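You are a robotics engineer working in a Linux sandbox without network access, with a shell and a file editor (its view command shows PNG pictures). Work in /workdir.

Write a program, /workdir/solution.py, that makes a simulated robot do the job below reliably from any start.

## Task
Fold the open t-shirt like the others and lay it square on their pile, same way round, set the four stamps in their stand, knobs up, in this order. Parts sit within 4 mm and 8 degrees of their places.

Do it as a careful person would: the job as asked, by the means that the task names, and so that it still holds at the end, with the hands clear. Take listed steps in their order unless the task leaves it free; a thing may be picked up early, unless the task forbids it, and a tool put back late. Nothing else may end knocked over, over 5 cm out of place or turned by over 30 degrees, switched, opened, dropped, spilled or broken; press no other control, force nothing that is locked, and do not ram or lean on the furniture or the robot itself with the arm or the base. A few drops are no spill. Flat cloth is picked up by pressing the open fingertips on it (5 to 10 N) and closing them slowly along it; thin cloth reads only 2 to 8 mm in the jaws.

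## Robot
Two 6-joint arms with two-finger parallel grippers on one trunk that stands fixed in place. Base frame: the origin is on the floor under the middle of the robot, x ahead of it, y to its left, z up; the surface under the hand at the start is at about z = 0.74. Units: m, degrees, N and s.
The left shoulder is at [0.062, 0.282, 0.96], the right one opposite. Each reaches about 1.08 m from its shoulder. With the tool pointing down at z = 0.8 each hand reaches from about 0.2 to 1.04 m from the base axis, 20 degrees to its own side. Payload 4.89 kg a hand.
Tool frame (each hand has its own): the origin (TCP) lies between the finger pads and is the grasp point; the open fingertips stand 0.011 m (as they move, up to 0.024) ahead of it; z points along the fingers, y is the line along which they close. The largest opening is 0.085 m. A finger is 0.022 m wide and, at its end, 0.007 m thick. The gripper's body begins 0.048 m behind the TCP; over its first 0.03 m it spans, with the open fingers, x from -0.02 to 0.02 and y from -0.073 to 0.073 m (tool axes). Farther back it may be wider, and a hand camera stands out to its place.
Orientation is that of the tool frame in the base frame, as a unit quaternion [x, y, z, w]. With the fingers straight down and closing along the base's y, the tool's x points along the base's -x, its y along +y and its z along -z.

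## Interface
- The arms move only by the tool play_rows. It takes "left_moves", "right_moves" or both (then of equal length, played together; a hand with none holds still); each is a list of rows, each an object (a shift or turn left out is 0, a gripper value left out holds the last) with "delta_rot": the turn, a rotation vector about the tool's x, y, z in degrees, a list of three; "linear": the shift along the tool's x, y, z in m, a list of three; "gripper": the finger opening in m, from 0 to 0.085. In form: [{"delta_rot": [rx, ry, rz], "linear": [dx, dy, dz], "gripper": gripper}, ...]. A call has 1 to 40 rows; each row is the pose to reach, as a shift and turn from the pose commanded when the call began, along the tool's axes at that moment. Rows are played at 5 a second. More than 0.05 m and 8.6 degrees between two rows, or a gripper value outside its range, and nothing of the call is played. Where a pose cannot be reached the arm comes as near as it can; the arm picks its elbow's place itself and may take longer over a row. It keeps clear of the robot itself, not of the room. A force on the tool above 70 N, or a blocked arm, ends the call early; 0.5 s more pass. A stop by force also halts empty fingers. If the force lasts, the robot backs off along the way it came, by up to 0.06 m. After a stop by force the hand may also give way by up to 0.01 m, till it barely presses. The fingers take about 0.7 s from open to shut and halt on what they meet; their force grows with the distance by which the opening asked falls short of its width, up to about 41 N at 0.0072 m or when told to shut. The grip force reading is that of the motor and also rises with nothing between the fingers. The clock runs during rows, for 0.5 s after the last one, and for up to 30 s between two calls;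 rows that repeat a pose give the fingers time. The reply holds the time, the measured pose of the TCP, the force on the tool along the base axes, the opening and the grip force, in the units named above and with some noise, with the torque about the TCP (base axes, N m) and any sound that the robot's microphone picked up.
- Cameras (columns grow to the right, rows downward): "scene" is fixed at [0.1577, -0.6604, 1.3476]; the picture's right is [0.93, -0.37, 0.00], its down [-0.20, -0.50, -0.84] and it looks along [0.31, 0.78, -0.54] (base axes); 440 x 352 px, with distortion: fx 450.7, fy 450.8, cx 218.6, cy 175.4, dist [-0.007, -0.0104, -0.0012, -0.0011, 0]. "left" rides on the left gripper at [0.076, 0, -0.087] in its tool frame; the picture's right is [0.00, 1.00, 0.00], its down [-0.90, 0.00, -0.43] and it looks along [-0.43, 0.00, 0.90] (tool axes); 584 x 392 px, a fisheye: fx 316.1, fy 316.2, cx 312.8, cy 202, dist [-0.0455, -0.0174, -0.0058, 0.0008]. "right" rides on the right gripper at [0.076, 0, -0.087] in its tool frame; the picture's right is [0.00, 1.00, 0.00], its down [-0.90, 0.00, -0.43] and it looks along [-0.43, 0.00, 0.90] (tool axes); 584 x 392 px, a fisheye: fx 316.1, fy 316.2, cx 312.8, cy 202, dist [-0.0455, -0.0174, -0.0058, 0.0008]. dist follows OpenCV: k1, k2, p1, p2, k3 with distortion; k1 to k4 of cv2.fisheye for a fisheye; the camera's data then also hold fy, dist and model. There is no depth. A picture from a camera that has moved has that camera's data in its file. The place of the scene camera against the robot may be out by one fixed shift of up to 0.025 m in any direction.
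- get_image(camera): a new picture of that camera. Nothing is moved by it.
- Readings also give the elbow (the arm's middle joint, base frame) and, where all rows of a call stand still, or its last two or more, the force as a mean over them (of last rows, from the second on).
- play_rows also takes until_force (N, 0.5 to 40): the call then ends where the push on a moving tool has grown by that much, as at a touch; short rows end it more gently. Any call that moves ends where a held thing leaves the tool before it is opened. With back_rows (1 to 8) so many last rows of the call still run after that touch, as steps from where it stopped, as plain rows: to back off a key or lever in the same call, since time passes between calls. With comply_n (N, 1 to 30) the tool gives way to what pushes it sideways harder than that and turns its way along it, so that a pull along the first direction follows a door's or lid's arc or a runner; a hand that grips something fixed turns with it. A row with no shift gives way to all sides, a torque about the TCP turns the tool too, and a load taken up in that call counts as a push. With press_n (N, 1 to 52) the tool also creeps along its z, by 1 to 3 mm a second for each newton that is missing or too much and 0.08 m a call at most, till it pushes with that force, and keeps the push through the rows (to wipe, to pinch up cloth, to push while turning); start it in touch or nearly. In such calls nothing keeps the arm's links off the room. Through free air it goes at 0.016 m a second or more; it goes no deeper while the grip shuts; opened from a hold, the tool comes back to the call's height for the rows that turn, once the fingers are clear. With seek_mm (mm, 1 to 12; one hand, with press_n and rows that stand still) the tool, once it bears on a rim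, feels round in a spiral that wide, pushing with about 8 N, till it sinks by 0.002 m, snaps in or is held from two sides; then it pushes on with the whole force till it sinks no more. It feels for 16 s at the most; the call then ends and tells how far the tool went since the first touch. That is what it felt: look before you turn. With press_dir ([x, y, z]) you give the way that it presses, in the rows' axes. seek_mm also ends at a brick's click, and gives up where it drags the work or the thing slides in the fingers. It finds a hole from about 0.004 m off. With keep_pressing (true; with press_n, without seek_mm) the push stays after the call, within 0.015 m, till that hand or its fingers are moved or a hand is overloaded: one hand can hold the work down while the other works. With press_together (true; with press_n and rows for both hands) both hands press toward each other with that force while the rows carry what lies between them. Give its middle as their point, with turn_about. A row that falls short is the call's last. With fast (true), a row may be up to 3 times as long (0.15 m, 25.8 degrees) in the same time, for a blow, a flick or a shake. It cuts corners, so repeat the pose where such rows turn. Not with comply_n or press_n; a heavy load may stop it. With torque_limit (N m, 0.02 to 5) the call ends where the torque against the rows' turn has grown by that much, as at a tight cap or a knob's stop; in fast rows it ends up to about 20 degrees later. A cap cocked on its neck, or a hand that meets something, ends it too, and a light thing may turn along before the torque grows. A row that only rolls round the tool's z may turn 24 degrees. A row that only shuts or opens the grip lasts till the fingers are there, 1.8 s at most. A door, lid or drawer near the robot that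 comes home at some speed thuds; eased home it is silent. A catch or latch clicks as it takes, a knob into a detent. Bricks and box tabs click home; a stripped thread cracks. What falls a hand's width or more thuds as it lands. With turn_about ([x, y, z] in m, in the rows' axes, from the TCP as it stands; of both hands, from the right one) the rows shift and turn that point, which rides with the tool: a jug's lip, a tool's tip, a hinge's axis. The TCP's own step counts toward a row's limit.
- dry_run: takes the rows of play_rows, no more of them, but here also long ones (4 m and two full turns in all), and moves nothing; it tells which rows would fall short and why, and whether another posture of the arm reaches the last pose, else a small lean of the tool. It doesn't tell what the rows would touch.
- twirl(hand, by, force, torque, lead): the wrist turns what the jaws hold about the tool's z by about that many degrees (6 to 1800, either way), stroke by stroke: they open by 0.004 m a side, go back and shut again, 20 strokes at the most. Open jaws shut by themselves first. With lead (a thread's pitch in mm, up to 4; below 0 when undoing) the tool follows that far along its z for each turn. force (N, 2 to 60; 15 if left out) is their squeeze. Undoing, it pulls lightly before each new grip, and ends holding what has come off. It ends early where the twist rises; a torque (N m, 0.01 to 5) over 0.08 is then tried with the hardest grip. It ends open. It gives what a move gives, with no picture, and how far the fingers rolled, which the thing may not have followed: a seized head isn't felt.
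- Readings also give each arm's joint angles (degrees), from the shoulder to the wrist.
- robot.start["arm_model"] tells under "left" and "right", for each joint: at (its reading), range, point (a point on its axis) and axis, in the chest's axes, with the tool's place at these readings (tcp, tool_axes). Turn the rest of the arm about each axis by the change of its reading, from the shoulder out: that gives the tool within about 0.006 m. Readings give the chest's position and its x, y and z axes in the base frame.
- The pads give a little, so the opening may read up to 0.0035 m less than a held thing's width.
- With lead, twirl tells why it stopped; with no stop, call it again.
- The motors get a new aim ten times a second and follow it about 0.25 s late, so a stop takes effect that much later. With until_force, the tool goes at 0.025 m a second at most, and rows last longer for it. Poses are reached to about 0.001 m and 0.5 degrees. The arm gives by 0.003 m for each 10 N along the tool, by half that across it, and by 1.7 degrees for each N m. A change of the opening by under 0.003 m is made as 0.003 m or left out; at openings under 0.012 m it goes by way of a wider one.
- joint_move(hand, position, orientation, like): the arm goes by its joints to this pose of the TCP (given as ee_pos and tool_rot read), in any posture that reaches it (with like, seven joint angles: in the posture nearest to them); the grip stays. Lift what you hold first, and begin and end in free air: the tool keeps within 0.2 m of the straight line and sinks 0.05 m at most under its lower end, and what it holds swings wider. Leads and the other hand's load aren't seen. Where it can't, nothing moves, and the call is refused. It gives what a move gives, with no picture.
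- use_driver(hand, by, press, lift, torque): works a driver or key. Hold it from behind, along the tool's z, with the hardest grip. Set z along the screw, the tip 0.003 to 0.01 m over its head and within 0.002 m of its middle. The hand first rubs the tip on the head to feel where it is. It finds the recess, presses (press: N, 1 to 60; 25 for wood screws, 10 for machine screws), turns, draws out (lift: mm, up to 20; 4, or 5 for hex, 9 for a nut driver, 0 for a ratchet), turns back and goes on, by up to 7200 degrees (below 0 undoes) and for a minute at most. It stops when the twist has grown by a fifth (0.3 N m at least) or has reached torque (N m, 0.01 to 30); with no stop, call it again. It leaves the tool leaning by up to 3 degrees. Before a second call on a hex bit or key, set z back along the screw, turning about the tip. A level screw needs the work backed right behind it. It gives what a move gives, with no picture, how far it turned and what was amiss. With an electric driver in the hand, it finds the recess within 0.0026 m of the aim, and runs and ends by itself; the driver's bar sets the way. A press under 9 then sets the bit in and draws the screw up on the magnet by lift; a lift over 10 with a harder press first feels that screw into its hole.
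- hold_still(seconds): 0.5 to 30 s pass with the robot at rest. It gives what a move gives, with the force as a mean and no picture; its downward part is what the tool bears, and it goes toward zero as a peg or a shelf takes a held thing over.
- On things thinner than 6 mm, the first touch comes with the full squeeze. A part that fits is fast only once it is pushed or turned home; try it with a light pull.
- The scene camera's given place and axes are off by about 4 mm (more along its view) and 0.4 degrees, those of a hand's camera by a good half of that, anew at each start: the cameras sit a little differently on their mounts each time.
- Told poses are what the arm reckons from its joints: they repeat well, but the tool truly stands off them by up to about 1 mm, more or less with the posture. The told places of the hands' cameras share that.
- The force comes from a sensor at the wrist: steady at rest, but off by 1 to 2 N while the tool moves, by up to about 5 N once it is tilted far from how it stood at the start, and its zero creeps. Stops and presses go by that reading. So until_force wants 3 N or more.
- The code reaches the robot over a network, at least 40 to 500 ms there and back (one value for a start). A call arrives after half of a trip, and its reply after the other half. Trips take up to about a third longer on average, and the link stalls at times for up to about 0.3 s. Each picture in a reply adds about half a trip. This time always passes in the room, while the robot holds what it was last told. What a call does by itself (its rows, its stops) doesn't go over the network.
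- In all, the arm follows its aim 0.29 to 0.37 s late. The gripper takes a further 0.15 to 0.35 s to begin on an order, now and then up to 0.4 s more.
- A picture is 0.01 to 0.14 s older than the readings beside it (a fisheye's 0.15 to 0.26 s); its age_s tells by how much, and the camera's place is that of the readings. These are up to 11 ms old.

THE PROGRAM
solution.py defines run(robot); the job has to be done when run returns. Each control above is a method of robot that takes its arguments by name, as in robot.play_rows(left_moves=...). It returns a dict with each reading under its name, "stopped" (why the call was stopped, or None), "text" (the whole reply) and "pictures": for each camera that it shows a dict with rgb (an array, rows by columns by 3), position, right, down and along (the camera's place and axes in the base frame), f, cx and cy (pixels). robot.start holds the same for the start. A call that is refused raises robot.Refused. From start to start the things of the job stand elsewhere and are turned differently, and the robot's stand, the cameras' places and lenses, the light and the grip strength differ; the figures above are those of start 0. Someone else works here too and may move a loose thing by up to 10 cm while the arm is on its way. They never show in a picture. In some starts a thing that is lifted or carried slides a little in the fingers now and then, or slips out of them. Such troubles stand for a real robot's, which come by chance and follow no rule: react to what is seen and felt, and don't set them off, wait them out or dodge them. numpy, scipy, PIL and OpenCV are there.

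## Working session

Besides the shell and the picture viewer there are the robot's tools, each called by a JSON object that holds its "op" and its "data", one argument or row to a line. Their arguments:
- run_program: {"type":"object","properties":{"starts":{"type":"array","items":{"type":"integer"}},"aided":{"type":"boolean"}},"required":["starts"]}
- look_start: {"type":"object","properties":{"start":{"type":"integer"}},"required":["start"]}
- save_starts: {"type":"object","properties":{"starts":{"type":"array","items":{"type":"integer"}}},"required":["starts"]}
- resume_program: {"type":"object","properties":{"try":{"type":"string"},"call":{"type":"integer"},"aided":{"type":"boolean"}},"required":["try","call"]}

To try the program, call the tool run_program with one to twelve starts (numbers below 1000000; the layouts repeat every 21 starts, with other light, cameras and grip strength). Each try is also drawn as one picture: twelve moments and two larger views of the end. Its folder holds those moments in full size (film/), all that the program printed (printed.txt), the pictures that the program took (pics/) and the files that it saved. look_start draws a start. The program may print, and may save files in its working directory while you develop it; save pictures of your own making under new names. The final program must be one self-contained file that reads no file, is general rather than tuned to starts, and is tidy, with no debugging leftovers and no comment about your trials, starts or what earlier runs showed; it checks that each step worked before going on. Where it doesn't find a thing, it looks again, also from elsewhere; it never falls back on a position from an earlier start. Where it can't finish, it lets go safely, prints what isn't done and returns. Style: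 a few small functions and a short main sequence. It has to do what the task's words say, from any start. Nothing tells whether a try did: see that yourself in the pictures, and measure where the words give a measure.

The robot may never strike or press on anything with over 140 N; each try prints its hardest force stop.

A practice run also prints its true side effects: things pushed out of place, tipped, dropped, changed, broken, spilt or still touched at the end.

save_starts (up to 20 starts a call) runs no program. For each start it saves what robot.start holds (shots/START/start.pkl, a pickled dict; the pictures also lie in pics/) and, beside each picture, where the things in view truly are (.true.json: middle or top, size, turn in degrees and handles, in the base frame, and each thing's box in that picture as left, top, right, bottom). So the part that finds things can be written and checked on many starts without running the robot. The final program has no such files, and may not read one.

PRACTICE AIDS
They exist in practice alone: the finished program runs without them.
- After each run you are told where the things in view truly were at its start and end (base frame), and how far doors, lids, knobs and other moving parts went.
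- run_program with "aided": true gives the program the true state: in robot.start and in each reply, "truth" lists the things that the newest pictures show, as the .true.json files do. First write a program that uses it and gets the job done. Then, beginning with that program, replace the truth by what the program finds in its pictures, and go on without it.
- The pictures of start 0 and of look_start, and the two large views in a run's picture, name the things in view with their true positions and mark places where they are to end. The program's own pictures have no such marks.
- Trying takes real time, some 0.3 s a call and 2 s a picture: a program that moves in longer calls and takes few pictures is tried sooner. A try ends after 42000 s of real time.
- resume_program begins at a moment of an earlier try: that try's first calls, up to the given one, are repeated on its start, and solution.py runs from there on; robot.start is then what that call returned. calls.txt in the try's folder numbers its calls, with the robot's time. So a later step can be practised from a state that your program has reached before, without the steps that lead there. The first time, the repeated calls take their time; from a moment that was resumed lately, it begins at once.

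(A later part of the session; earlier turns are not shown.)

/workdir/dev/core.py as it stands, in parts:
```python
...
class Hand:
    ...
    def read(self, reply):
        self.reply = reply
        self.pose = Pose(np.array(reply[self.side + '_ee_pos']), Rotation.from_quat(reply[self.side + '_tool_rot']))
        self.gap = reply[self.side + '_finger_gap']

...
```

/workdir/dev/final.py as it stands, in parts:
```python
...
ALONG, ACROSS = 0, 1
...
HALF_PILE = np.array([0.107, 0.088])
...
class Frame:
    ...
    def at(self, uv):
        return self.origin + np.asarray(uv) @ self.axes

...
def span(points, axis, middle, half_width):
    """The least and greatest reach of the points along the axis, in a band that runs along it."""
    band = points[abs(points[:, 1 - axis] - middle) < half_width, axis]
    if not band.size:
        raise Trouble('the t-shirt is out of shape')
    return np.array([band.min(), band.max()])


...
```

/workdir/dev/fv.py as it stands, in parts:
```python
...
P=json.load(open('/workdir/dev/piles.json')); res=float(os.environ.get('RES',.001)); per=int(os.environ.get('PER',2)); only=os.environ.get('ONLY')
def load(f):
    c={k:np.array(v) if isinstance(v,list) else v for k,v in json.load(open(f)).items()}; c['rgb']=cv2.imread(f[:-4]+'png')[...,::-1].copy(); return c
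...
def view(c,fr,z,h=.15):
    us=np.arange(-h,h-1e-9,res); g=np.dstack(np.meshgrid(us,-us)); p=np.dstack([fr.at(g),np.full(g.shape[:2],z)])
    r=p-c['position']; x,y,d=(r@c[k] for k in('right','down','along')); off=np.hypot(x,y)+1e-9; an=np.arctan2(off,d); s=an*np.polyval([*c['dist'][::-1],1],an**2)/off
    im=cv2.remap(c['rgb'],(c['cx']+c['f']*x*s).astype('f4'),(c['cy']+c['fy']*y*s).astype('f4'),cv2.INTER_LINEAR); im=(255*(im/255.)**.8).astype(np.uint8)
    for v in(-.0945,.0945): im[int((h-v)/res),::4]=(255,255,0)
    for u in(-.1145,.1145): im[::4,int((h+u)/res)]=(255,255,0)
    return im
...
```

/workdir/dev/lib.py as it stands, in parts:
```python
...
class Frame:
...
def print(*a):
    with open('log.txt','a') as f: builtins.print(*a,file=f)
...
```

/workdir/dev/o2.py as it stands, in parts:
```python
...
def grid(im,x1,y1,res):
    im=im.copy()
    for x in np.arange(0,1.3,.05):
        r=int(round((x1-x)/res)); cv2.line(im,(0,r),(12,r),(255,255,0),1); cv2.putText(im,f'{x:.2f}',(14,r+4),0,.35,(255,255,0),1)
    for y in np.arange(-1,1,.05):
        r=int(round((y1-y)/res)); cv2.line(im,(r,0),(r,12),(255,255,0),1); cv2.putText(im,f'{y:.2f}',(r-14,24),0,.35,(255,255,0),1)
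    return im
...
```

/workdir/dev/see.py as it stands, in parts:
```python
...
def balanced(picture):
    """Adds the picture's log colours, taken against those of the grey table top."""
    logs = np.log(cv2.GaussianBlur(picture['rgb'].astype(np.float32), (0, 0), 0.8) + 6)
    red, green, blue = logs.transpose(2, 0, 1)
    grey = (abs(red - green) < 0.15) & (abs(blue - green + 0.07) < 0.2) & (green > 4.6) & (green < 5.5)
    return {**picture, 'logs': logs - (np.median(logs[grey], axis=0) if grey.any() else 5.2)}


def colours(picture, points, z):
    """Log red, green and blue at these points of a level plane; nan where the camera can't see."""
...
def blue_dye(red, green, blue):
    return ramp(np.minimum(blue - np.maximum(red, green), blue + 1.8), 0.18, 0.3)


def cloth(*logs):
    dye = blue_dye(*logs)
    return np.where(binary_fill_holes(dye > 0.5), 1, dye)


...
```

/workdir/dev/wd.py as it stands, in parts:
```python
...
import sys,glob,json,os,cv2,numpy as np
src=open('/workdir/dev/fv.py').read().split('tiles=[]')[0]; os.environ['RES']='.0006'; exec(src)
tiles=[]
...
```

View /workdir/out/m1.png

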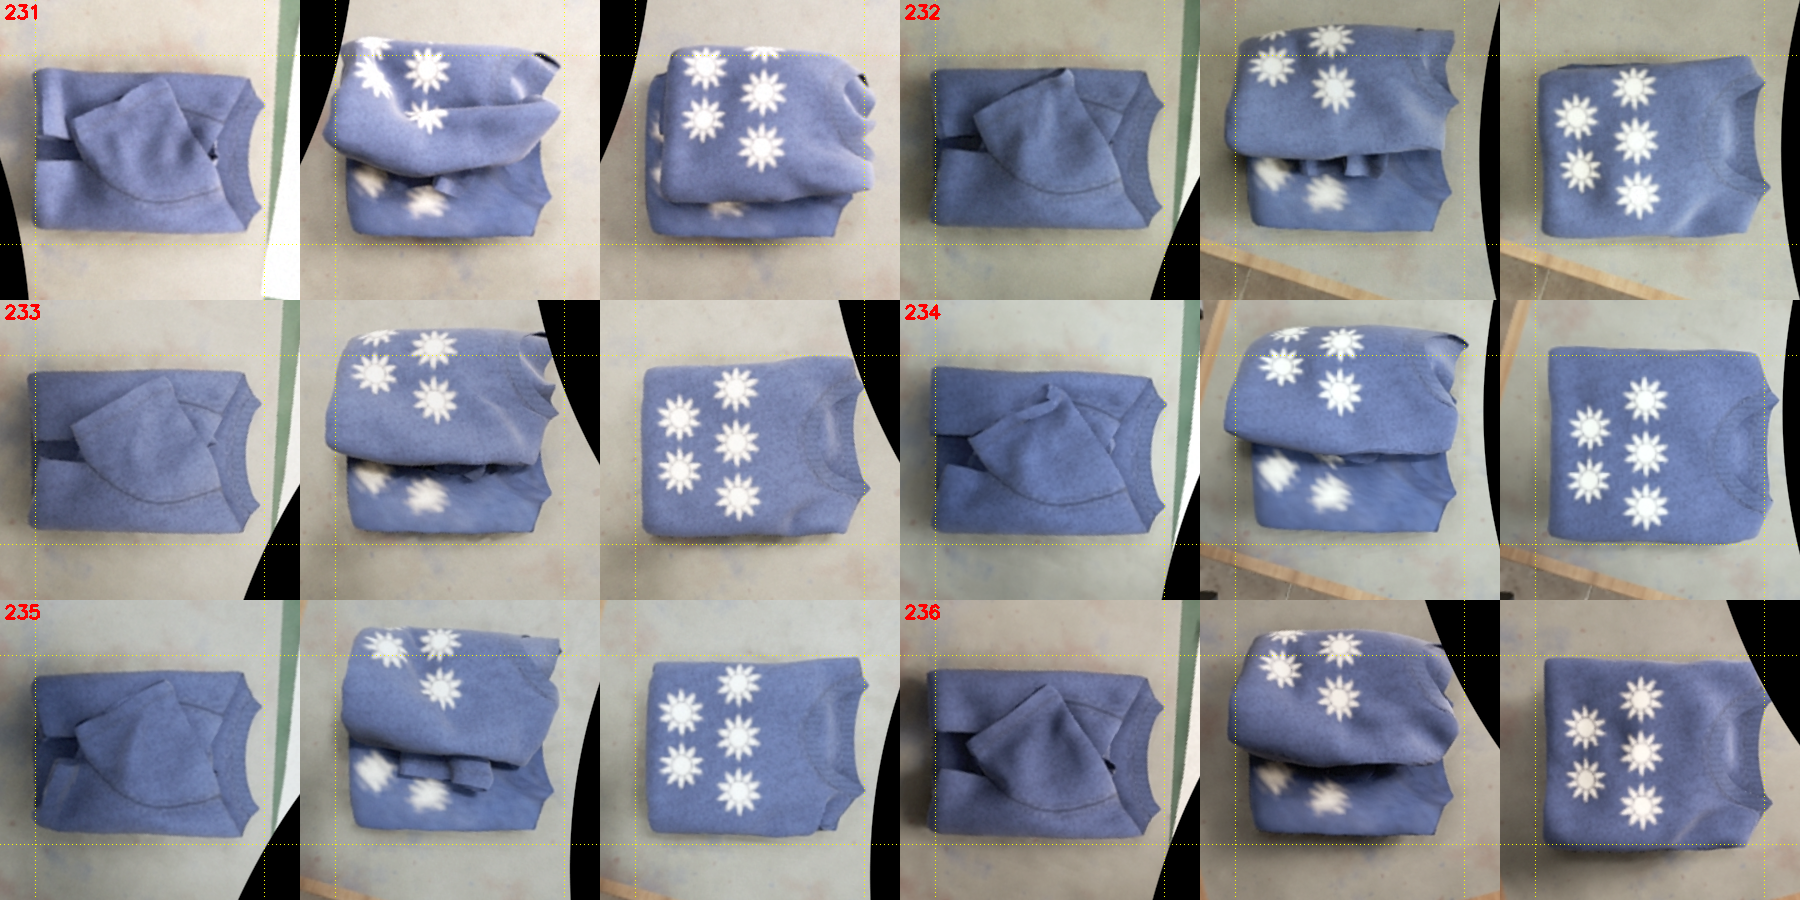

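View /workdir/out/m2.png

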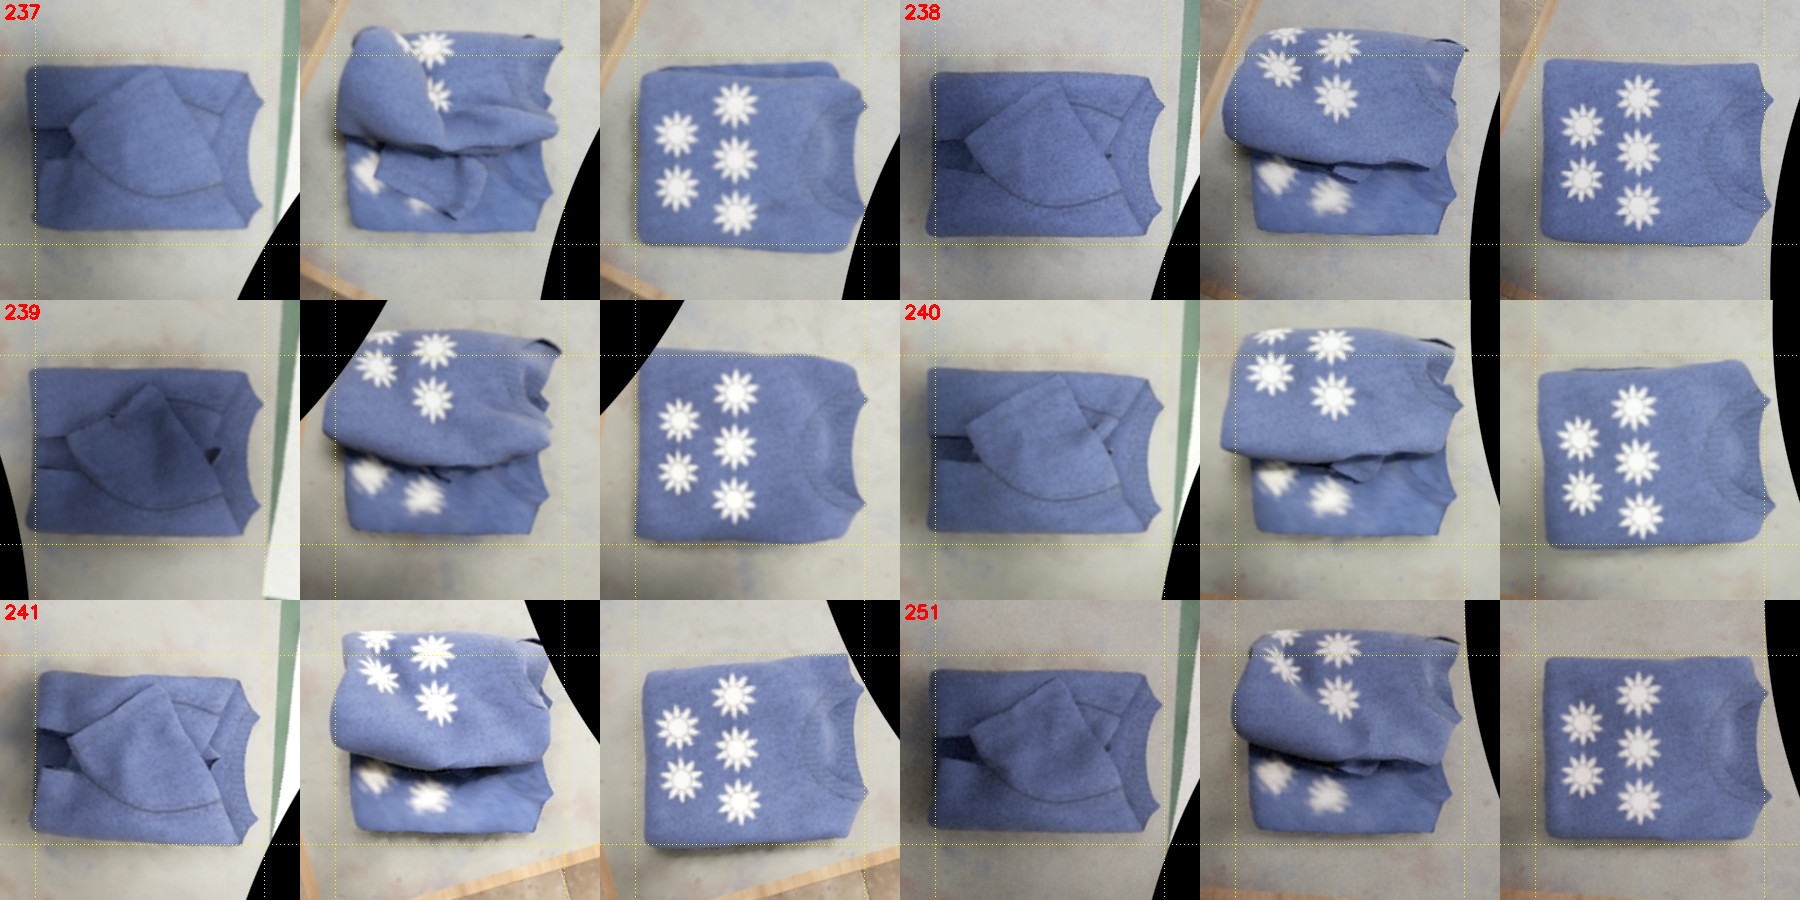

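```bash
cd /workdir; ls runs/059_start239 runs/059_start239/pics | head -60; sed -n 373,584p solution.py; cat dev/fv.py
```

```text
runs/059_start239:
calls.txt
film
film.png
pics
printed.txt
solution.py

runs/059_start239/pics:
000_left.json
000_left.png
000_right.json
000_right.png
000_scene.json
000_scene.png
006_right.json
006_right.png
011_right.json
011_right.png
015_right.json
015_right.png
020_right.json
020_right.png
024_right.json
024_right.png
043_right.json
043_right.png
048_right.json
048_right.png
061_right.json
061_right.png
065_right.json
065_right.png
079_right.json
079_right.png
084_right.json
084_right.png
088_right.json
088_right.png
098_right.json
098_right.png
107_right.json
107_right.png
134_right.json
134_right.png
163_right.json
163_right.png
208_right.json
208_right.png
214_left.json
214_left.png
218_left.json
218_left.png
223_left.json
223_left.png
227_left.json
227_left.png
231_left.json
231_left.png
241_left.json
    middle, edge = np.median(colours(picture, centre + ways * np.array([[[0.005]], [[0.02]]]), thing.z)[0], axis=1)
    is_round = np.mean(abs(fit.fun) < 7e-4) > 0.45 and abs(fit.x[2] - STAMP_RADIUS) < 0.0018
    if is_round and score > 0.5 * thing.score and middle > edge - 0.6:
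        return centre


def look(hand, xy, height=0.38):
    """A picture from above the place, or from as near there as the arm gets."""
    yaw = azimuth(xy - hand.base)
    for back in np.arange(0, 0.45, 0.04):
        rot = orient(yaw, unit(yaw) * (np.degrees(np.arctan2(back, height)) - 10))
        pose = Pose(np.r_[xy - back * unit(yaw), TABLE + height] - rot.apply(CAMERA), rot, OPEN)
        if hand.reaches(pose):
            hand.travel(pose)
            return hand.picture()
    raise Trouble(f'the {hand.side} hand gets no view of {xy.round(2)}')


def glimpse(robot, thing):
    """Where the robot's first pictures suggest that the thing is."""
    found = [find(balanced(picture), thing, np.array([0.65, 0]), 0.6) for picture in robot.start['pictures'].values()]
    return max(found, key=lambda scored: scored[0])[1].origin


def views(hands, guesses):
    """Spots, each with a picture from above it: the guesses first, then the rest of the table."""
    for spot in [*guesses] + sorted(SEARCH_SPOTS, key=lambda spot: np.linalg.norm(spot - guesses[0])):
        if min(np.linalg.norm(spot - hand.base) for hand in hands) < 1:
            with suppress(Trouble):
                yield spot, look(take(hands, spot), spot)


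def locate(hands, thing, guesses, allowed=None):
    """The thing's frame, as seen from right above it."""
    for spot, picture in views(hands, guesses):
        score, frame = find(picture, thing, spot, 0.3, allowed)
        if score > 0.65 * thing.score and (score < thing.score or np.linalg.norm(frame.origin - spot) > 0.06):
            score, frame = find(look(take(hands, frame.origin), frame.origin), thing, frame.origin, 0.12, allowed)
        if score > thing.score:
            return frame
    raise Trouble(f'{thing.name} was not found')


def outline(hand, frame, spot, z):
    """Looks at the garment from above a spot of the frame, and gives its points in that frame."""
    field = grid(0.32, 0.002)
    for height in (0.38, 0.46):
        seen = cloth(*colours(look(hand, frame.at(spot), height), frame.at(field), z))
        _, parts = cv2.connectedComponents((seen > 0).astype(np.uint8))
        votes = np.bincount(parts[np.all(abs(field) < (0.22, 0.08), axis=2)], minlength=2)[1:]
        if votes.max() > 2000:
            return field[parts == 1 + votes.argmax()]
    raise Trouble('the t-shirt is no longer where it lay')


def span(points, axis, middle, half_width):
    """The least and greatest reach of the points along the axis, in a band that runs along it."""
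    band = points[abs(points[:, 1 - axis] - middle) < half_width, axis]
    if not band.size:
        raise Trouble('the t-shirt is out of shape')
    return np.array([band.min(), band.max()])


# ---------------------------------------------------------------- folding the t-shirt

CROSS_FOLD = -0.027
# The hem's way to the collar: share of the distance, height, and lean of the fingers.
HEM_ARCH = [(0.06, 0.04, 15), (0.22, 0.09, 40), (0.45, 0.125, 55), (0.7, 0.125, 60), (0.9, 0.08, 60), (1, 0.04, 55)]


def pinch(hand, xy, facing, opening=0.03):
    """Presses the open fingertips on the cloth and shuts them the way they face; tells if both layers came."""
    yaw = closing_yaw(hand, xy, facing)
    pose = in_reach(hand, xy, 0.005, yaw, UPRIGHT, unit(yaw), 0.004)._replace(grip=opening)
    hand.travel(shifted(pose, 0.02 * UP))
    hand.go([pose])
    creep = np.r_[-0.003 * unit(facing), 0]
    shutting = [shifted(pose, creep * share, opening * (1 - share)) for share in (0.17, 0.34, 0.51, 0.68, 1, 1, 1, 1)]
    hand.move([pose] * 4 + shutting, press_n=7, press_dir=pose.rot.inv().apply(-UP).tolist())
    if 0.0026 < hand.gap < 0.015:
        return True
    hand.move([shifted(hand.aim, 0.004 * UP, opening)] * 2)
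    return False


def release(hand, opening, way=None):
    """Opens the upper finger more than the lower one and draws both out of the cloth, backward or the given way."""
    _, y, z = hand.aim.rot.as_matrix().T
    opened = shifted(hand.aim, 0.5 * opening * y * y[2], opening)
    retreat = -0.035 * z if way is None else np.r_[way, max(0.004, 0.07 * (-z[2] - 0.5))]
    hand.move([opened] * 3 + [shifted(opened, retreat)], step=0.02)


def fold_in_half(hand, shirt):
    """Brings the hem over to the collar."""
    back = shirt.heading + 180
    for _ in range(TRIES):
        hem, _ = span(outline(hand, shirt, (-0.1, 0), TABLE + 0.004), ALONG, 0, 0.02)
        if hem > CROSS_FOLD - 0.025:
            return
        held = hem + 0.022
        if pinch(hand, shirt.at((held, 0)), back):
            yaw, stride = yaw_of(hand.aim), 2 * (CROSS_FOLD - held)
            hand.move([in_reach(hand, shirt.at((held + stride * share, 0)), height, yaw, lean * unit(back))
                       for share, height, lean in HEM_ARCH], step=0.03)
            release(hand, 0.03)
    raise Trouble('the hem did not fold over')


def turn_over(hand, xy, lean, height):
    """Carries the pinched cloth in an arch to xy, the fingertips trailing, and lets go."""
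    start = hand.aim
    end = in_reach(hand, xy, height, yaw_of(start), lean)
    shares = np.linspace(0, 1, 13)[1:]
    eased = 0.35 * (1 - np.cos(np.pi * shares)) + 0.3 * shares
    hand.move([shifted(between(start, end, e), 0.075 * np.sin(np.pi * s) * UP) for s, e in zip(shares, eased)])
    release(hand, 0.03)


def fold_side(hand, shirt, side, overlap, height):
    """Turns one side in by its sleeve, which is let go this far past the middle line and this high."""
    for _ in range(TRIES):
        points = outline(hand, shirt, (0.09, 0.12 * side), TABLE + 0.008)
        cuff = points[np.where(points[:, 0] > 0, points[:, 1] * side, 0).argmax()]
        if cuff[1] * side < 0.13:
            return
        if pinch(hand, shirt.at(cuff - (0.015, 0.032 * side)), shirt.heading - 60 * side):
            turn_over(hand, shirt.at((0.095, -overlap * side)), 58 * unit(shirt.heading + 90 * side), height)
    raise Trouble('a sleeve did not fold in')


# ---------------------------------------------------------------- laying it on the pile

# A grip on a folded edge: lean and opening of the fingers, and the lower fingertip's depth past the edge and
# height over the ground: as it comes down, before the fingers shut, and once they are shut.
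Bite = namedtuple('Bite', 'lean opening down before shut')
DEEP_BITE = Bite(58, 0.075, (-0.008, 0.001), (0.045, 0.001), (0.06, 0.016))
THIN_BITE = Bite(25, 0.06, (-0.012, 0.006), (-0.008, 0.005), (0.01, 0.009))
THICK_BITE = Bite(25, 0.065, (-0.012, 0.014), (-0.008, 0.013), (0.008, 0.015))
# The jaws read at least this much when the top sleeve is between them.
WITH_SLEEVE = 0.0075
# The way of a stroke over that sleeve: depth past the edge and height.
STROKE = [(-0.01, 0.085), (0.095, 0.085), (0.095, 0.032), (0.015, 0.032), (0, 0.05)]
HANG = 0.12
LAID_WIDTH = 0.147
DRAW_BACK = 0.06
# The way down on to the pile: distance from its end and height, both in hanging lengths, and lean of the fingers.
LAY_DOWN = [(-1.6, 1.1, 0), (-1.15, 1.1, 0), (-0.72, 0.88, 5), (-0.35, 0.62, 12), (-0.1, 0.3, 25), (0, 0.03, 50)]
# The way of a tug: share of the distance, lift, and lean of the fingers.
TUG = [(0.1, 0.015, 42), (0.4, 0.02, 48), (0.8, 0.013, 54), (1, -0.003, 56)]
PATS = [(u, v * way) for u, way in ((0.03, 1), (-0.026, -1), (-0.062, 1)) for v in (-0.072, -0.024, 0.024, 0.072)]


def find_pile(hands, shirt, guesses):
    return locate(hands, PILE, guesses, lambda places: np.linalg.norm(places - shirt.origin, axis=-1) > 0.3)


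def survey_pile(hand, rough):
    """The pile's frame, heading from its printed end to its collar, and its height, which is found by touch."""
    picture = look(hand, rough.origin)
    over = in_reach(hand, rough.origin, 0.12, azimuth(rough.origin - hand.base))._replace(grip=0)
    hand.travel(over)
    hand.settle()
    if hand.move([shifted(over, -0.115 * UP)], until_force=3):
        raise Trouble('the pile was not felt')
    height = hand.pose.pos[2] - 0.023 + 0.0008 * hand.load - TABLE

    def dye_behind(heading):
        spots = rough.origin - 0.05 * unit(heading) + grid(0.04, 0.002)
        return blue_dye(*colours(picture, spots, TABLE + height)).mean()

    headings = min(rough.heading + np.arange(0, 360, 90), key=dye_behind) + np.arange(-8, 8.1, 0.5)
    _, pile = match(picture, PILE._replace(z=TABLE + height - 0.007), rough.origin, 0.025, headings, 0.0015)
    return pile, height


def grip_edge(hand, edge, inward, ground, bite):
    """Pushes one finger against a folded edge, along inward, while the other comes down on it; tells if it holds."""
    yaw = closing_yaw(hand, edge, azimuth(inward))
    rot = in_reach(hand, edge - 0.012 * inward, ground, yaw, bite.lean * inward, inward).rot
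    _, y, z = rot.as_matrix().T
    y = y * np.sign(y[:2] @ inward)

    def lower_tip_at(place, opening):
        ahead = np.sqrt(0.057 ** 2 - (opening / 2 - 0.007) ** 2) - 0.033
        tip = np.r_[edge + place[0] * inward, TABLE + ground + place[1] + 0.007 * abs(y[2])]
        return Pose(tip - ahead * z + opening / 2 * y, rot, opening)

    down = lower_tip_at(bite.down, bite.opening)
    hand.travel(shifted(down, 0.03 * UP), clear=ground + 0.1)
    hand.go([shifted(down, 0.01 * UP), down])
    hand.move([lower_tip_at(bite.before, bite.opening)], step=0.01)
    shutting = np.linspace((*bite.before, bite.opening), (*bite.shut, 0), 9)[1:]
    hand.move([lower_tip_at(stage[:2], stage[2]) for stage in [*shutting, shutting[-1], shutting[-1]]])
    if holds(hand):
        return True
    release(hand, 0.04, -0.02 * inward)
    return False


def edge_pose(hand, xy, height, yaw, lean, out):
    """The held edge at xy, the fingertips trailing by lean, with room to draw them back along out."""
    room = DRAW_BACK * out
    return shifted(in_reach(hand, xy + room, height, yaw, -lean * out, out, 0.004), np.r_[-room, 0])


def packet_edge(hand, shirt, side):
    """Looks for the middle of that side's edge of the folded shirt."""
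    points = outline(hand, shirt, (0.1, 0), TABLE + 0.015)
    middle = (span(points, ALONG, 0, 0.02)[0] + points[:, 0].max()) / 2 + 0.005
    reach = np.median([max(side * span(points, ACROSS, middle + off, 0.01)) for off in (-0.04, 0, 0.04)])
    return shirt.at((middle, side * reach))
# fv.py batch starts... : from the program's own pictures: packet | laid | last look, in the true pile frame; prints measures
import sys,glob,json,os,cv2,numpy as np
exec(open('/workdir/dev/final.py').read())
P=json.load(open('/workdir/dev/piles.json')); res=float(os.environ.get('RES',.001)); per=int(os.environ.get('PER',2)); only=os.environ.get('ONLY')
def load(f):
    c={k:np.array(v) if isinstance(v,list) else v for k,v in json.load(open(f)).items()}; c['rgb']=cv2.imread(f[:-4]+'png')[...,::-1].copy(); return c
def aim(c,z=.76):
    d=c['along']*np.cos(np.radians(15.5))+c['down']*np.sin(np.radians(-15.5))*0; return c['position'][:2]
def view(c,fr,z,h=.15):
    us=np.arange(-h,h-1e-9,res); g=np.dstack(np.meshgrid(us,-us)); p=np.dstack([fr.at(g),np.full(g.shape[:2],z)])
    r=p-c['position']; x,y,d=(r@c[k] for k in('right','down','along')); off=np.hypot(x,y)+1e-9; an=np.arctan2(off,d); s=an*np.polyval([*c['dist'][::-1],1],an**2)/off
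    im=cv2.remap(c['rgb'],(c['cx']+c['f']*x*s).astype('f4'),(c['cy']+c['fy']*y*s).astype('f4'),cv2.INTER_LINEAR); im=(255*(im/255.)**.8).astype(np.uint8)
    for v in(-.0945,.0945): im[int((h-v)/res),::4]=(255,255,0)
    for u in(-.1145,.1145): im[::4,int((h+u)/res)]=(255,255,0)
    return im
tiles=[]
for s in sys.argv[2:]:
    x,y,yaw=P[str(int(s)%21)]; pile=Frame((x,y),yaw+90); d=f'/workdir/runs/{sys.argv[1]}_start{s}'
    C=[(int(os.path.basename(f).split('_')[0]),json.load(open(f))['position'],f) for f in glob.glob(d+'/pics/*.json') if '000_' not in f]; C.sort()
    near=[i for i,c in enumerate(C) if np.linalg.norm(np.array(c[1][:2])-pile.origin)<.13 and c[1][2]>1.0]
    seq=[near[-1]]
    while seq[0]-1 in near: seq.insert(0,seq[0]-1)
    fin=load(C[seq[-1]][2]); pre=load(C[seq[0]][2]); pk=load(C[seq[0]-1][2])
    sh=Frame(pk['position'][:2],(3 if y<0 else 183))
    g=grid(.16,.001); lg=colours(balanced(fin),pile.at(g),.794); m=cloth(*lg)>0; _,pa=cv2.connectedComponents(m.astype(np.uint8)); m=pa==pa[160,160]; p=g[m]
    lg=colours(balanced(fin),pile.at(g),.808); w=((blue_dye(*lg)<0)&(lg[0]>-.1)&(cv2.erode(m.astype(np.uint8),np.ones((5,5)))>0)).astype(np.uint8)
    n,_,st,ce=cv2.connectedComponentsWithStats(cv2.morphologyEx(w,cv2.MORPH_OPEN,np.ones((7,7)))); fl=np.array([ce[i][::-1]*.001-.16 for i in range(1,n) if st[i,4]>150])
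    ang=''
    if len(fl)==5: a=fl[np.argsort(fl[:,0])[2:]]; a=a[np.argsort(a[:,1])]; ang='print v %+.0f turn %+.1f'%(1000*a[:,1].mean(),azimuth(a[2]-a[0])-90)
    print(s,'looks',len(seq),'u %d..%d v %d..%d'%tuple(1000*np.r_[p[:,0].min(),p[:,0].max(),p[:,1].min(),p[:,1].max()]),ang)
    r=[view(fin,pile,.794)] if only else [view(pk,sh,.76),view(pre,pile,.797),view(fin,pile,.794)]
    im=np.hstack(r); cv2.putText(im,s,(4,18),0,.6,(255,0,0),2); tiles.append(im)
while len(tiles)%per: tiles.append(tiles[0]*0)
cv2.imwrite('/workdir/out/m.png',np.vstack([np.hstack(tiles[i:i+per]) for i in range(0,len(tiles),per)])[...,::-1])
```

```bash
cd /workdir && awk '{printf "%s:%s:%s ", $1,$2,substr($4,1,4)}' runs/059_start239/calls.txt | head -c 6000; echo; cat runs/059_start239/printed.txt
```

```text
1:4.8:play 2:4.9:dry_ 3:6.8:play 4:7.7:play 5:7.8:get_ 6:8.6:dry_ 7:11.9:play 8:12.8:play 9:12.9:get_ 10:13.2:dry_ 11:14.8:play 12:15.7:play 13:15.8:get_ 14:16.1:dry_ 15:19.4:play 16:20.3:play 17:20.4:get_ 18:21.1:dry_ 19:22.8:play 20:23.6:play 21:23.7:get_ 22:23.9:dry_ 23:27.2:play 24:28.1:play 25:32.0:play 26:32.1:dry_ 27:32.2:dry_ 28:32.3:dry_ 29:32.4:dry_ 30:32.5:dry_ 31:32.6:dry_ 32:36.5:play 33:38.1:play 34:38.2:dry_ 35:41.3:play 36:42.2:play 37:42.3:get_ 38:42.5:dry_ 39:44.8:play 40:45.6:play 41:45.8:get_ 42:45.9:dry_ 43:48.4:play 44:49.3:play 45:53.6:play 46:53.7:dry_ 47:56.8:play 48:58.5:play 49:58.6:dry_ 50:61.3:play 51:62.2:play 52:62.3:get_ 53:62.5:dry_ 54:65.0:play 55:65.8:play 56:65.9:get_ 57:66.1:dry_ 58:68.6:play 59:69.5:play 60:74.4:play 61:74.5:dry_ 62:77.6:play 63:79.3:play 64:79.4:dry_ 65:82.5:play 66:83.4:play 67:83.5:get_ 68:83.7:dry_ 69:86.4:play 70:87.2:play 71:87.3:get_ 72:87.6:dry_ 73:89.1:play 74:90.0:play 75:90.1:get_ 76:90.2:dry_ 77:92.9:play 78:93.8:play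 79:98.2:play 80:98.5:dry_ 81:102.0:play 82:102.8:play 83:103.0:get_ 84:103.1:dry_ 85:105.8:play 86:109.7:play 87:109.8:dry_ 88:112.5:play 89:113.4:play 90:113.5:get_ 91:113.7:dry_ 92:116.3:play 93:117.4:play 94:119.3:play 95:122.6:play 96:122.7:dry_ 97:122.8:dry_ 98:122.8:dry_ 99:122.9:dry_ 100:125.2:play 101:125.3:dry_ 102:125.4:dry_ 103:125.5:dry_ 104:125.6:dry_ 105:125.7:dry_ 106:125.8:dry_ 107:128.4:play 108:129.3:play 109:131.8:play 110:133.9:play 111:134.0:dry_ 112:136.7:play 113:137.6:play 114:137.6:get_ 115:137.8:dry_ 116:140.1:play 117:141.2:play 118:142.1:play 119:144.7:play 120:144.8:dry_ 121:144.9:dry_ 122:145.1:dry_ 123:145.1:dry_ 124:147.8:play 125:149.9:play 126:149.9:dry_ 127:152.2:play 128:153.3:play 129:154.2:play 130:156.9:play 131:157.0:dry_ 132:157.1:dry_ 133:157.2:dry_ 134:157.3:dry_ 135:159.3:play 136:161.4:play 137:161.5:dry_ 138:164.2:play 139:165.1:play 140:165.2:get_ 141:165.4:dry_ 142:165.5:dry_ 143:165.6:dry_ 144:165.7:dry_ 145:165.8:dry_ 146:165.9:dry_ 147:166.0:dry_ 148:166.1:dry_ 149:166.2:dry_ 150:166.2:dry_ 151:166.3:dry_ 152:166.4:dry_ 153:169.1:play 154:170.6:play 155:171.7:play 156:174.2:play 157:175.3:play 158:177.0:play 159:178.1:play 160:179.8:play 161:181.0:play 162:182.7:play 163:183.8:play 164:185.6:play 165:186.7:play 166:188.4:play 167:189.5:play 168:191.2:play 169:192.2:play 170:193.7:play 171:194.8:play 172:196.5:play 173:197.6:play 174:199.3:play 175:200.4:play 176:202.1:play 177:203.2:play 178:203.2:dry_ 179:206.2:play 180:207.0:play 181:207.1:get_ 182:209.8:play 183:209.9:dry_ 184:213.4:play 185:214.3:play 186:214.4:get_ 187:214.6:dry_ 188:217.7:play 189:218.6:play 190:218.7:get_ 191:218.9:dry_ 192:223.5:play 193:224.4:play 194:224.5:get_ 195:224.7:dry_ 196:227.7:play 197:228.6:play 198:228.7:get_ 199:229.0:dry_ 200:231.7:play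 201:232.6:play 202:232.7:get_ 203:232.8:dry_ 204:234.3:play 205:235.2:play 206:237.6:play 207:239.3:play 208:239.4:dry_ 209:242.1:play 210:242.9:play 211:243.0:get_ 212:244.8:play 213:245.7:play 214:246.6:play 215:248.2:play 216:249.7:play 217:250.8:play 218:250.9:dry_ 219:253.2:play 220:254.3:play 221:254.3:get_ 222:254.6:dry_ 223:256.9:play 224:257.8:play 225:257.9:get_ 226:258.1:dry_ 227:259.8:play 228:260.6:play 229:262.9:play 230:264.6:play 231:264.7:dry_ 232:267.0:play 233:267.9:play 234:268.0:get_ 235:269.7:play 236:270.6:play 237:271.5:play 238:273.2:play 239:274.7:play 240:275.7:play 241:275.8:dry_ 242:278.1:play 243:279.0:play 244:279.1:get_ 245:279.3:dry_ 246:281.6:play 247:282.5:play 248:282.6:get_ 249:282.8:dry_ 250:285.1:play 251:285.9:play 252:286.0:get_ 253:286.2:dry_ 254:287.9:play 255:288.8:play 256:291.1:play 257:292.7:play 258:292.8:dry_ 259:295.5:play 260:296.4:play 261:296.5:get_ 262:298.4:play 263:299.3:play 264:300.2:play 265:301.9:play 266:303.2:play 267:304.3:play 268:304.4:dry_ 269:306.7:play 270:307.6:play 271:307.7:get_ 272:307.9:dry_ 273:310.2:play 274:311.1:play 275:311.2:get_ 276:311.4:dry_ 277:313.7:play 278:314.5:play 279:314.6:get_ 280:314.8:dry_ 281:316.5:play 282:317.4:play 283:319.7:play 284:321.1:play 285:321.2:dry_ 286:323.6:play 287:324.4:play 288:324.5:get_ 289:326.3:play 290:327.2:play 291:328.1:play 292:329.8:play 293:331.1:play 294:332.1:play 295:332.2:dry_ 296:334.5:play 297:335.4:play 298:335.5:get_ 299:339.1:play 
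```

```bash
cd /workdir && cat dev/seq.py | head -30; python3 dev/seq.py 059 231 237; ls runs/059_start231/pics | grep png | tr '\n' ' '; awk '{printf "%s:%s:%s ", $1,$2,substr($4,1,4)}' runs/059_start231/calls.txt | cut -c1200-3400
```

```text
# seq.py batch starts : one letter per picture. S shirt area, P pile, o stand overview, . close look, ? elsewhere
import sys,glob,json,os,numpy as np
P=json.load(open('/workdir/dev/piles.json'))
for s in sys.argv[2:]:
    d=f'/workdir/runs/{sys.argv[1]}_start{s}'; x,y,_=P[str(int(s)%21)]
    T={int(l.split()[0]):float(l.split()[1]) for l in open(d+'/calls.txt')}
    C=sorted((int(os.path.basename(f).split('_')[0]),json.load(open(f))['position']) for f in glob.glob(d+'/pics/*.json') if '000_' not in f)
    near=[i for i,c in enumerate(C) if np.hypot(c[1][0]-x,c[1][1]-y)<.13]; out=''
    last=None
    for i,(n,p) in enumerate(C):
        if i<=near[-1]: out+='P' if i in near else 'S'
        elif p[2]<1.0: out+='.'
        else: out+='o' if last is None or np.hypot(p[0]-last[0],p[1]-last[1])<.05 or i<near[-1]+3 else '?'; last=p if out[-1]=='o' else last
    print(s,out,'shirt done at',T.get(C[near[-1]][0]),'end',max(T.values()))
231 SPPSSSSSSSPPSSPPPPo..o..o..o?..o?..o shirt done at 325.9 end 427.7
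237 SPPSSSSSSSPPSSPPPo..o..o..o...o..o shirt done at 255.8 end 352.5
000_left.png 000_right.png 000_scene.png 006_right.png 011_right.png 015_right.png 020_right.png 024_right.png 044_right.png 048_right.png 062_right.png 067_right.png 081_right.png 086_right.png 090_right.png 100_right.png 109_right.png 136_right.png 172_right.png 214_right.png 258_right.png 264_left.png 268_left.png 273_left.png 277_left.png 281_left.png 291_left.png 301_left.png 306_left.png 315_left.png 326_left.png 330_left.png 334_left.png 344_left.png 355_left.png 359_left.png 363_left.png 372_left.png 383_left.png :126.8:play 94:128.8:play 95:131.6:play 96:131.8:dry_ 97:132.0:dry_ 98:132.2:dry_ 99:132.4:dry_ 100:134.8:play 101:134.9:dry_ 102:135.1:dry_ 103:135.3:dry_ 104:135.5:dry_ 105:135.7:dry_ 106:135.9:dry_ 107:138.1:play 108:139.1:play 109:142.7:play 110:145.0:play 111:145.2:dry_ 112:148.8:play 113:149.8:play 114:150.0:get_ 115:150.4:dry_ 116:152.4:play 117:153.6:play 118:154.5:play 119:157.3:play 120:159.1:play 121:159.3:dry_ 122:160.9:play 123:162.1:play 124:163.1:play 125:165.8:play 126:166.0:dry_ 127:166.2:dry_ 128:166.4:dry_ 129:166.6:dry_ 130:169.2:play 131:171.4:play 132:171.6:dry_ 133:174.0:play 134:175.2:play 135:176.2:play 136:178.9:play 137:179.1:dry_ 138:179.3:dry_ 139:179.5:dry_ 140:179.7:dry_ 141:182.7:play 142:184.8:play 143:185.0:dry_ 144:187.8:play 145:188.8:play 146:189.0:get_ 147:189.3:dry_ 148:191.7:play 149:192.9:play 150:193.9:play 151:196.7:play 152:198.5:play 153:198.7:dry_ 154:200.3:play 155:201.4:play 156:202.4:play 157:205.2:play 158:207.0:play 159:207.2:dry_ 160:208.8:play 161:210.0:play 162:211.0:play 163:213.8:play 164:214.0:dry_ 165:214.2:dry_ 166:214.4:dry_ 167:214.6:dry_ 168:217.2:play 169:219.4:play 170:219.6:dry_ 171:221.9:play 172:223.1:play 173:224.1:play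 174:226.9:play 175:227.1:dry_ 176:227.3:dry_ 177:227.5:dry_ 178:227.7:dry_ 179:229.8:play 180:232.0:play 181:232.2:dry_ 182:235.2:play 183:236.2:play 184:236.4:get_ 185:236.7:dry_ 186:236.9:dry_ 187:237.1:dry_ 188:237.3:dry_ 189:237.6:dry_ 190:237.8:dry_ 191:238.0:dry_ 192:238.2:dry_ 193:238.3:dry_ 194:238.7:dry_ 195:238.9:dry_ 196:239.1:dry_ 197:242.3:play 198:243.9:play 199:245.1:play 200:246.8:play 201:248.0:play 202:249.8:play 203:251.0:play 204:252.8:play 205:254.0:play 206:255.8:play 207:257.0:play 208:258.8:play 209:260.0:play 210:261.8:play 211:263.0:play 212:264.8:play 213:265.9:play 214:267.6:play 215:268.8:play 216:270.5:play 217:271.7:play 218:273.5:play 219:274.7:play 220:276.5:play 221:277.7:play 222:277.9:dry_ 223:281.1:play 224:282.1:play 225:282.3:get_ 226:284.9:play 227:285.1:dry_ 228:288.9:play 229:289.9:play 230:290.1:get_ 231:290.4:dry_ 232:293.6:play 233:294.6:play 234:294.8:get_ 235:295.1:dry_ 236:299.9:play 237:300.9:play 238:301.1:get_ 239:301.4:dry_ 240:3
```

View /workdir/out/m.png

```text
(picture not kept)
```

View /workdir/runs/059_start231/film.png

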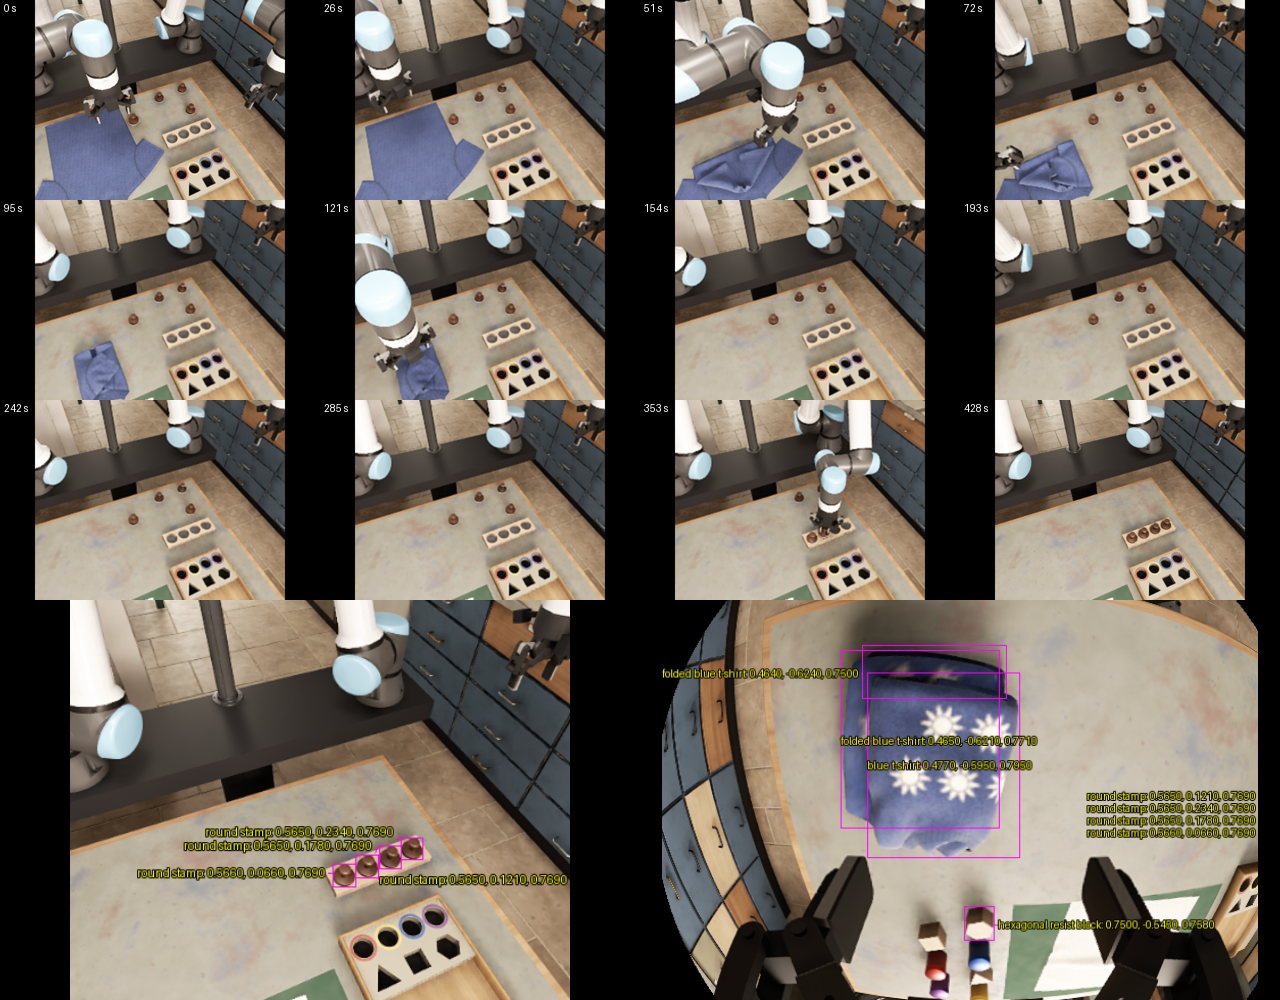

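```bash
cd /workdir && cat > dev/pv.py <<'EOF'
# pv.py RUN n1 n2 ... : these pictures in the true pile frame
import sys,glob,json,os,cv2,numpy as np
run=sys.argv[1]; ns=sys.argv[2:]; sys.argv=['x','x']
src=open('/workdir/dev/fv.py').read().split('tiles=[]')[0]; exec(src); res=float(os.environ.get('RES',.0007))
s=int(run.split('start')[1]); x,y,yaw=P[str(s%21)]; pile=Frame((x,y),yaw+90); T=[]
for n in ns:
    f=[f for f in glob.glob(f'/workdir/runs/{run}/pics/{int(n):03d}_*.json')][0]; im=view(load(f),pile,.797); cv2.putText(im,n,(4,18),0,.6,(255,0,0),2); T.append(im)
cv2.imwrite('/workdir/out/m.png',np.hstack(T)[...,::-1])
EOF
python3 dev/pv.py 059_start231 136 172 214 258
```

```text
Traceback (most recent call last):
  File "/workdir/dev/pv.py", line 5, in <module>
    s=int(run.split('start')[1]); x,y,yaw=P[str(s%21)]; pile=Frame((x,y),yaw+90); T=[]
          ^^^^^^^^^
AttributeError: 'function' object has no attribute 'split'
```

View /workdir/out/m.png

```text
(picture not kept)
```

```bash
cd /workdir && sed -i 's/run=sys.argv/RUN=sys.argv/; s/run.split/RUN.split/; s/{run}/{RUN}/' dev/pv.py && python3 dev/pv.py 059_start231 136 172 214 258 && echo ok
```

```text
ok
```

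View /workdir/out/m.png

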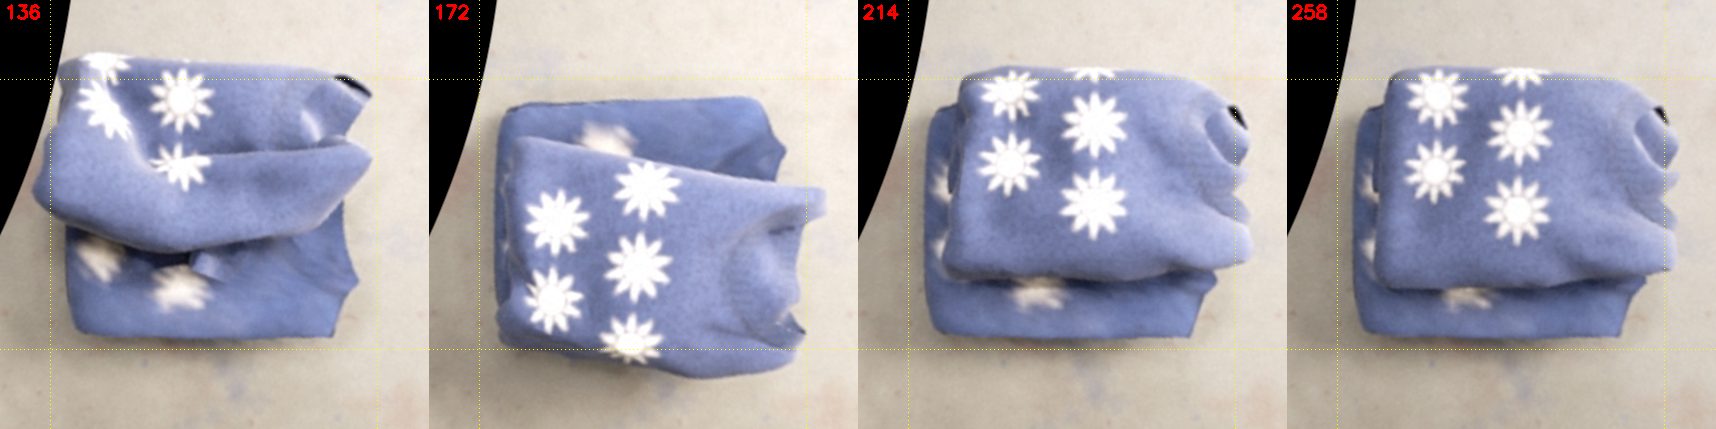

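```bash
cd /workdir && cat dev/p1.py dev/r1.py dev/h5.py; cat > dev/pm.py <<'EOF'
# pm.py batch starts : print offset in every look at the pile after laying
import sys,glob,json,os,cv2,numpy as np
B,SS=sys.argv[1],sys.argv[2:]; sys.argv=['x','x']
exec(open('/workdir/dev/fv.py').read().split('tiles=[]')[0])
for s in SS:
    x,y,yaw=P[str(int(s)%21)]; pile=Frame((x,y),yaw+90); d=f'/workdir/runs/{B}_start{s}'
    C=sorted((int(os.path.basename(f).split('_')[0]),json.load(open(f))['position'],f) for f in glob.glob(d+'/pics/*.json') if '000_' not in f)
    near=[i for i,c in enumerate(C) if np.linalg.norm(np.array(c[1][:2])-pile.origin)<.13 and c[1][2]>1.0]
    seq=[near[-1]]
    while seq[0]-1 in near: seq.insert(0,seq[0]-1)
    out=[]
    for i in seq:
        pic=balanced(load(C[i][2])); field=grid(.16,.002); lg=colours(pic,pile.at(field),.802)
        m=cloth(*lg)>0; e=span(field[m&np.all(abs(field)<.15,axis=2)],ACROSS,0,.06)
        w=(blue_dye(*lg)<0)&np.all(abs(field)<HALF_PILE-(.01,0.0),axis=2)
        w2=(blue_dye(*lg)<0)&m
        w3=w2&(lg[2]>-.0)
        out.append('%3d e%4.0f%4.0f p %3.0f/%d %3.0f/%d'%(C[i][0],*(1000*e),1000*field[w2][:,1].mean(),w2.sum(),1000*field[w3][:,1].mean(),w3.sum()))
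    print(s,' | '.join(out))
EOF
python3 dev/pm.py 059 231 232 233 234 235 236 237 238 239 240 241 251
```

```text
# ---- dev: prints only
_grip, _next, _smooth = grip_stamp, next_stamp, smooth_sleeve
def grip_stamp(hand, pose, width):
    ok = _grip(hand, pose, width)
    if not ok or width > .03: print('   grip', ok, width, round(pose.pos[2], 3))
    return ok
def next_stamp(hand, stand, taken, bias):
    stamp, stance = _next(hand, stand, taken, bias)
    print(len(taken), stance, stand.local(stamp.origin).round(3), round(wrap(stamp.heading - stand.heading)))
    return stamp, stance
def smooth_sleeve(hand, *a):
    print('rebite', hand.gap); _smooth(hand, *a)


# ---- dev: replay of the carry of 039_start4 with pictures
_play = Hand.play
def play(self, poses, **o):
    ok = _play(self, poses, **o)
    print('play', len(poses), ok, 'gap', self.gap, 'sq', self.squeeze, 'load', self.load, self.pose.pos.round(3))
    if self.pose.pos[2] < 0.83 and len(poses) > 5:
        for cam in ("left",):
            r = self.robot.get_image(camera=cam)
    return ok
Hand.play = play

def run(robot):
    robot.start.setdefault('arm_model', {'left': {'point': [[0.06, 0.42, 0]]}})
    hand = Hand(robot, 'left')
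    shirt, pile = Frame((0.7544, 0.0931), 183), Frame((0.771, 0.498), 196)
    lay_on_pile(hand, shirt, pile, 0.042, -1)
    look(hand, pile.origin)


# ---- dev harness: shirt only, with prints
_edge, _bite, _tug = packet_edge, grip_edge, tug
def packet_edge(hand, shirt, side):
    edge = _edge(hand, shirt, side); print('edge', (shirt.local(edge) * 1e3).round(), end=' '); return edge
def grip_edge(hand, edge, inward, ground, bite):
    ok = _bite(hand, edge, inward, ground, bite); print('gap', hand.gap if ok else None, end=' '); return ok
def tug(hand, pile, height, side, bite, start, end):
    print('tug', side, round(start[1], 3), round(end[1], 3), end=' '); _tug(hand, pile, height, side, bite, start, end)
def set_stamps(hands):
    pass
231 136 e -84 106 p  62/35  62/35 | 172 e-110  80 p -33/1012 -32/901 | 214 e -86  98 p  19/1299  34/957 | 258 e -84  98 p  18/1147  30/890
232 137 e -80 122 p  25/1064  28/955 | 166 e -86  84 p   7/1440   6/1378 | 211 e -84  86 p  -5/1105  -5/1100
233 138 e -80 116 p  27/954  31/878 | 173 e -82  84 p  -8/1256  -8/1207 | 218 e -82  90 p  -7/1239  -7/1201
234 143 e -80 120 p  21/1001  23/955 | 184 e -90  96 p  -5/1338  -5/1338 | 230 e -90 100 p  -4/1291  -4/1291
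235 141 e -78 120 p   0/777   1/711 | 170 e -80  86 p  -2/1210  -2/1206 | 215 e -84  86 p  -1/1158  -1/1157
236 135 e -84 116 p  65/507  65/502 | 188 e -96  86 p  -3/1331  -3/1174 | 233 e -98  88 p  -2/1303  -3/1226
237 148 e -80 114 p   2/389   2/354 | 184 e -98  84 p   1/1303   1/1300 | 229 e -98  86 p  -9/1567  -9/1563
238 146 e -82 118 p  17/1093  19/1028 | 176 e -92  84 p  -5/1513  -5/1512 | 223 e -92  86 p  -2/1467  -2/1466
239 134 e -82 116 p   4/562   8/494 | 163 e -90  94 p   2/1519   3/1352 | 208 e -90  96 p   5/1460   5/1292
240 138 e -84 118 p  20/1136  23/1027 | 181 e -94  82 p  -0/1195  -0/1191 | 227 e -94  84 p -12/1450 -12/1449
241 162 e -82 114 p  -7/904   1/571 | 219 e -90  88 p  -2/1469  -2/1466 | 263 e -94  92 p  -0/1417  -0/1417
251 133 e -82 116 p   5/537   6/519 | 163 e -86  88 p   2/1501   2/1464 | 208 e -88  90 p   2/1421   2/1374
```

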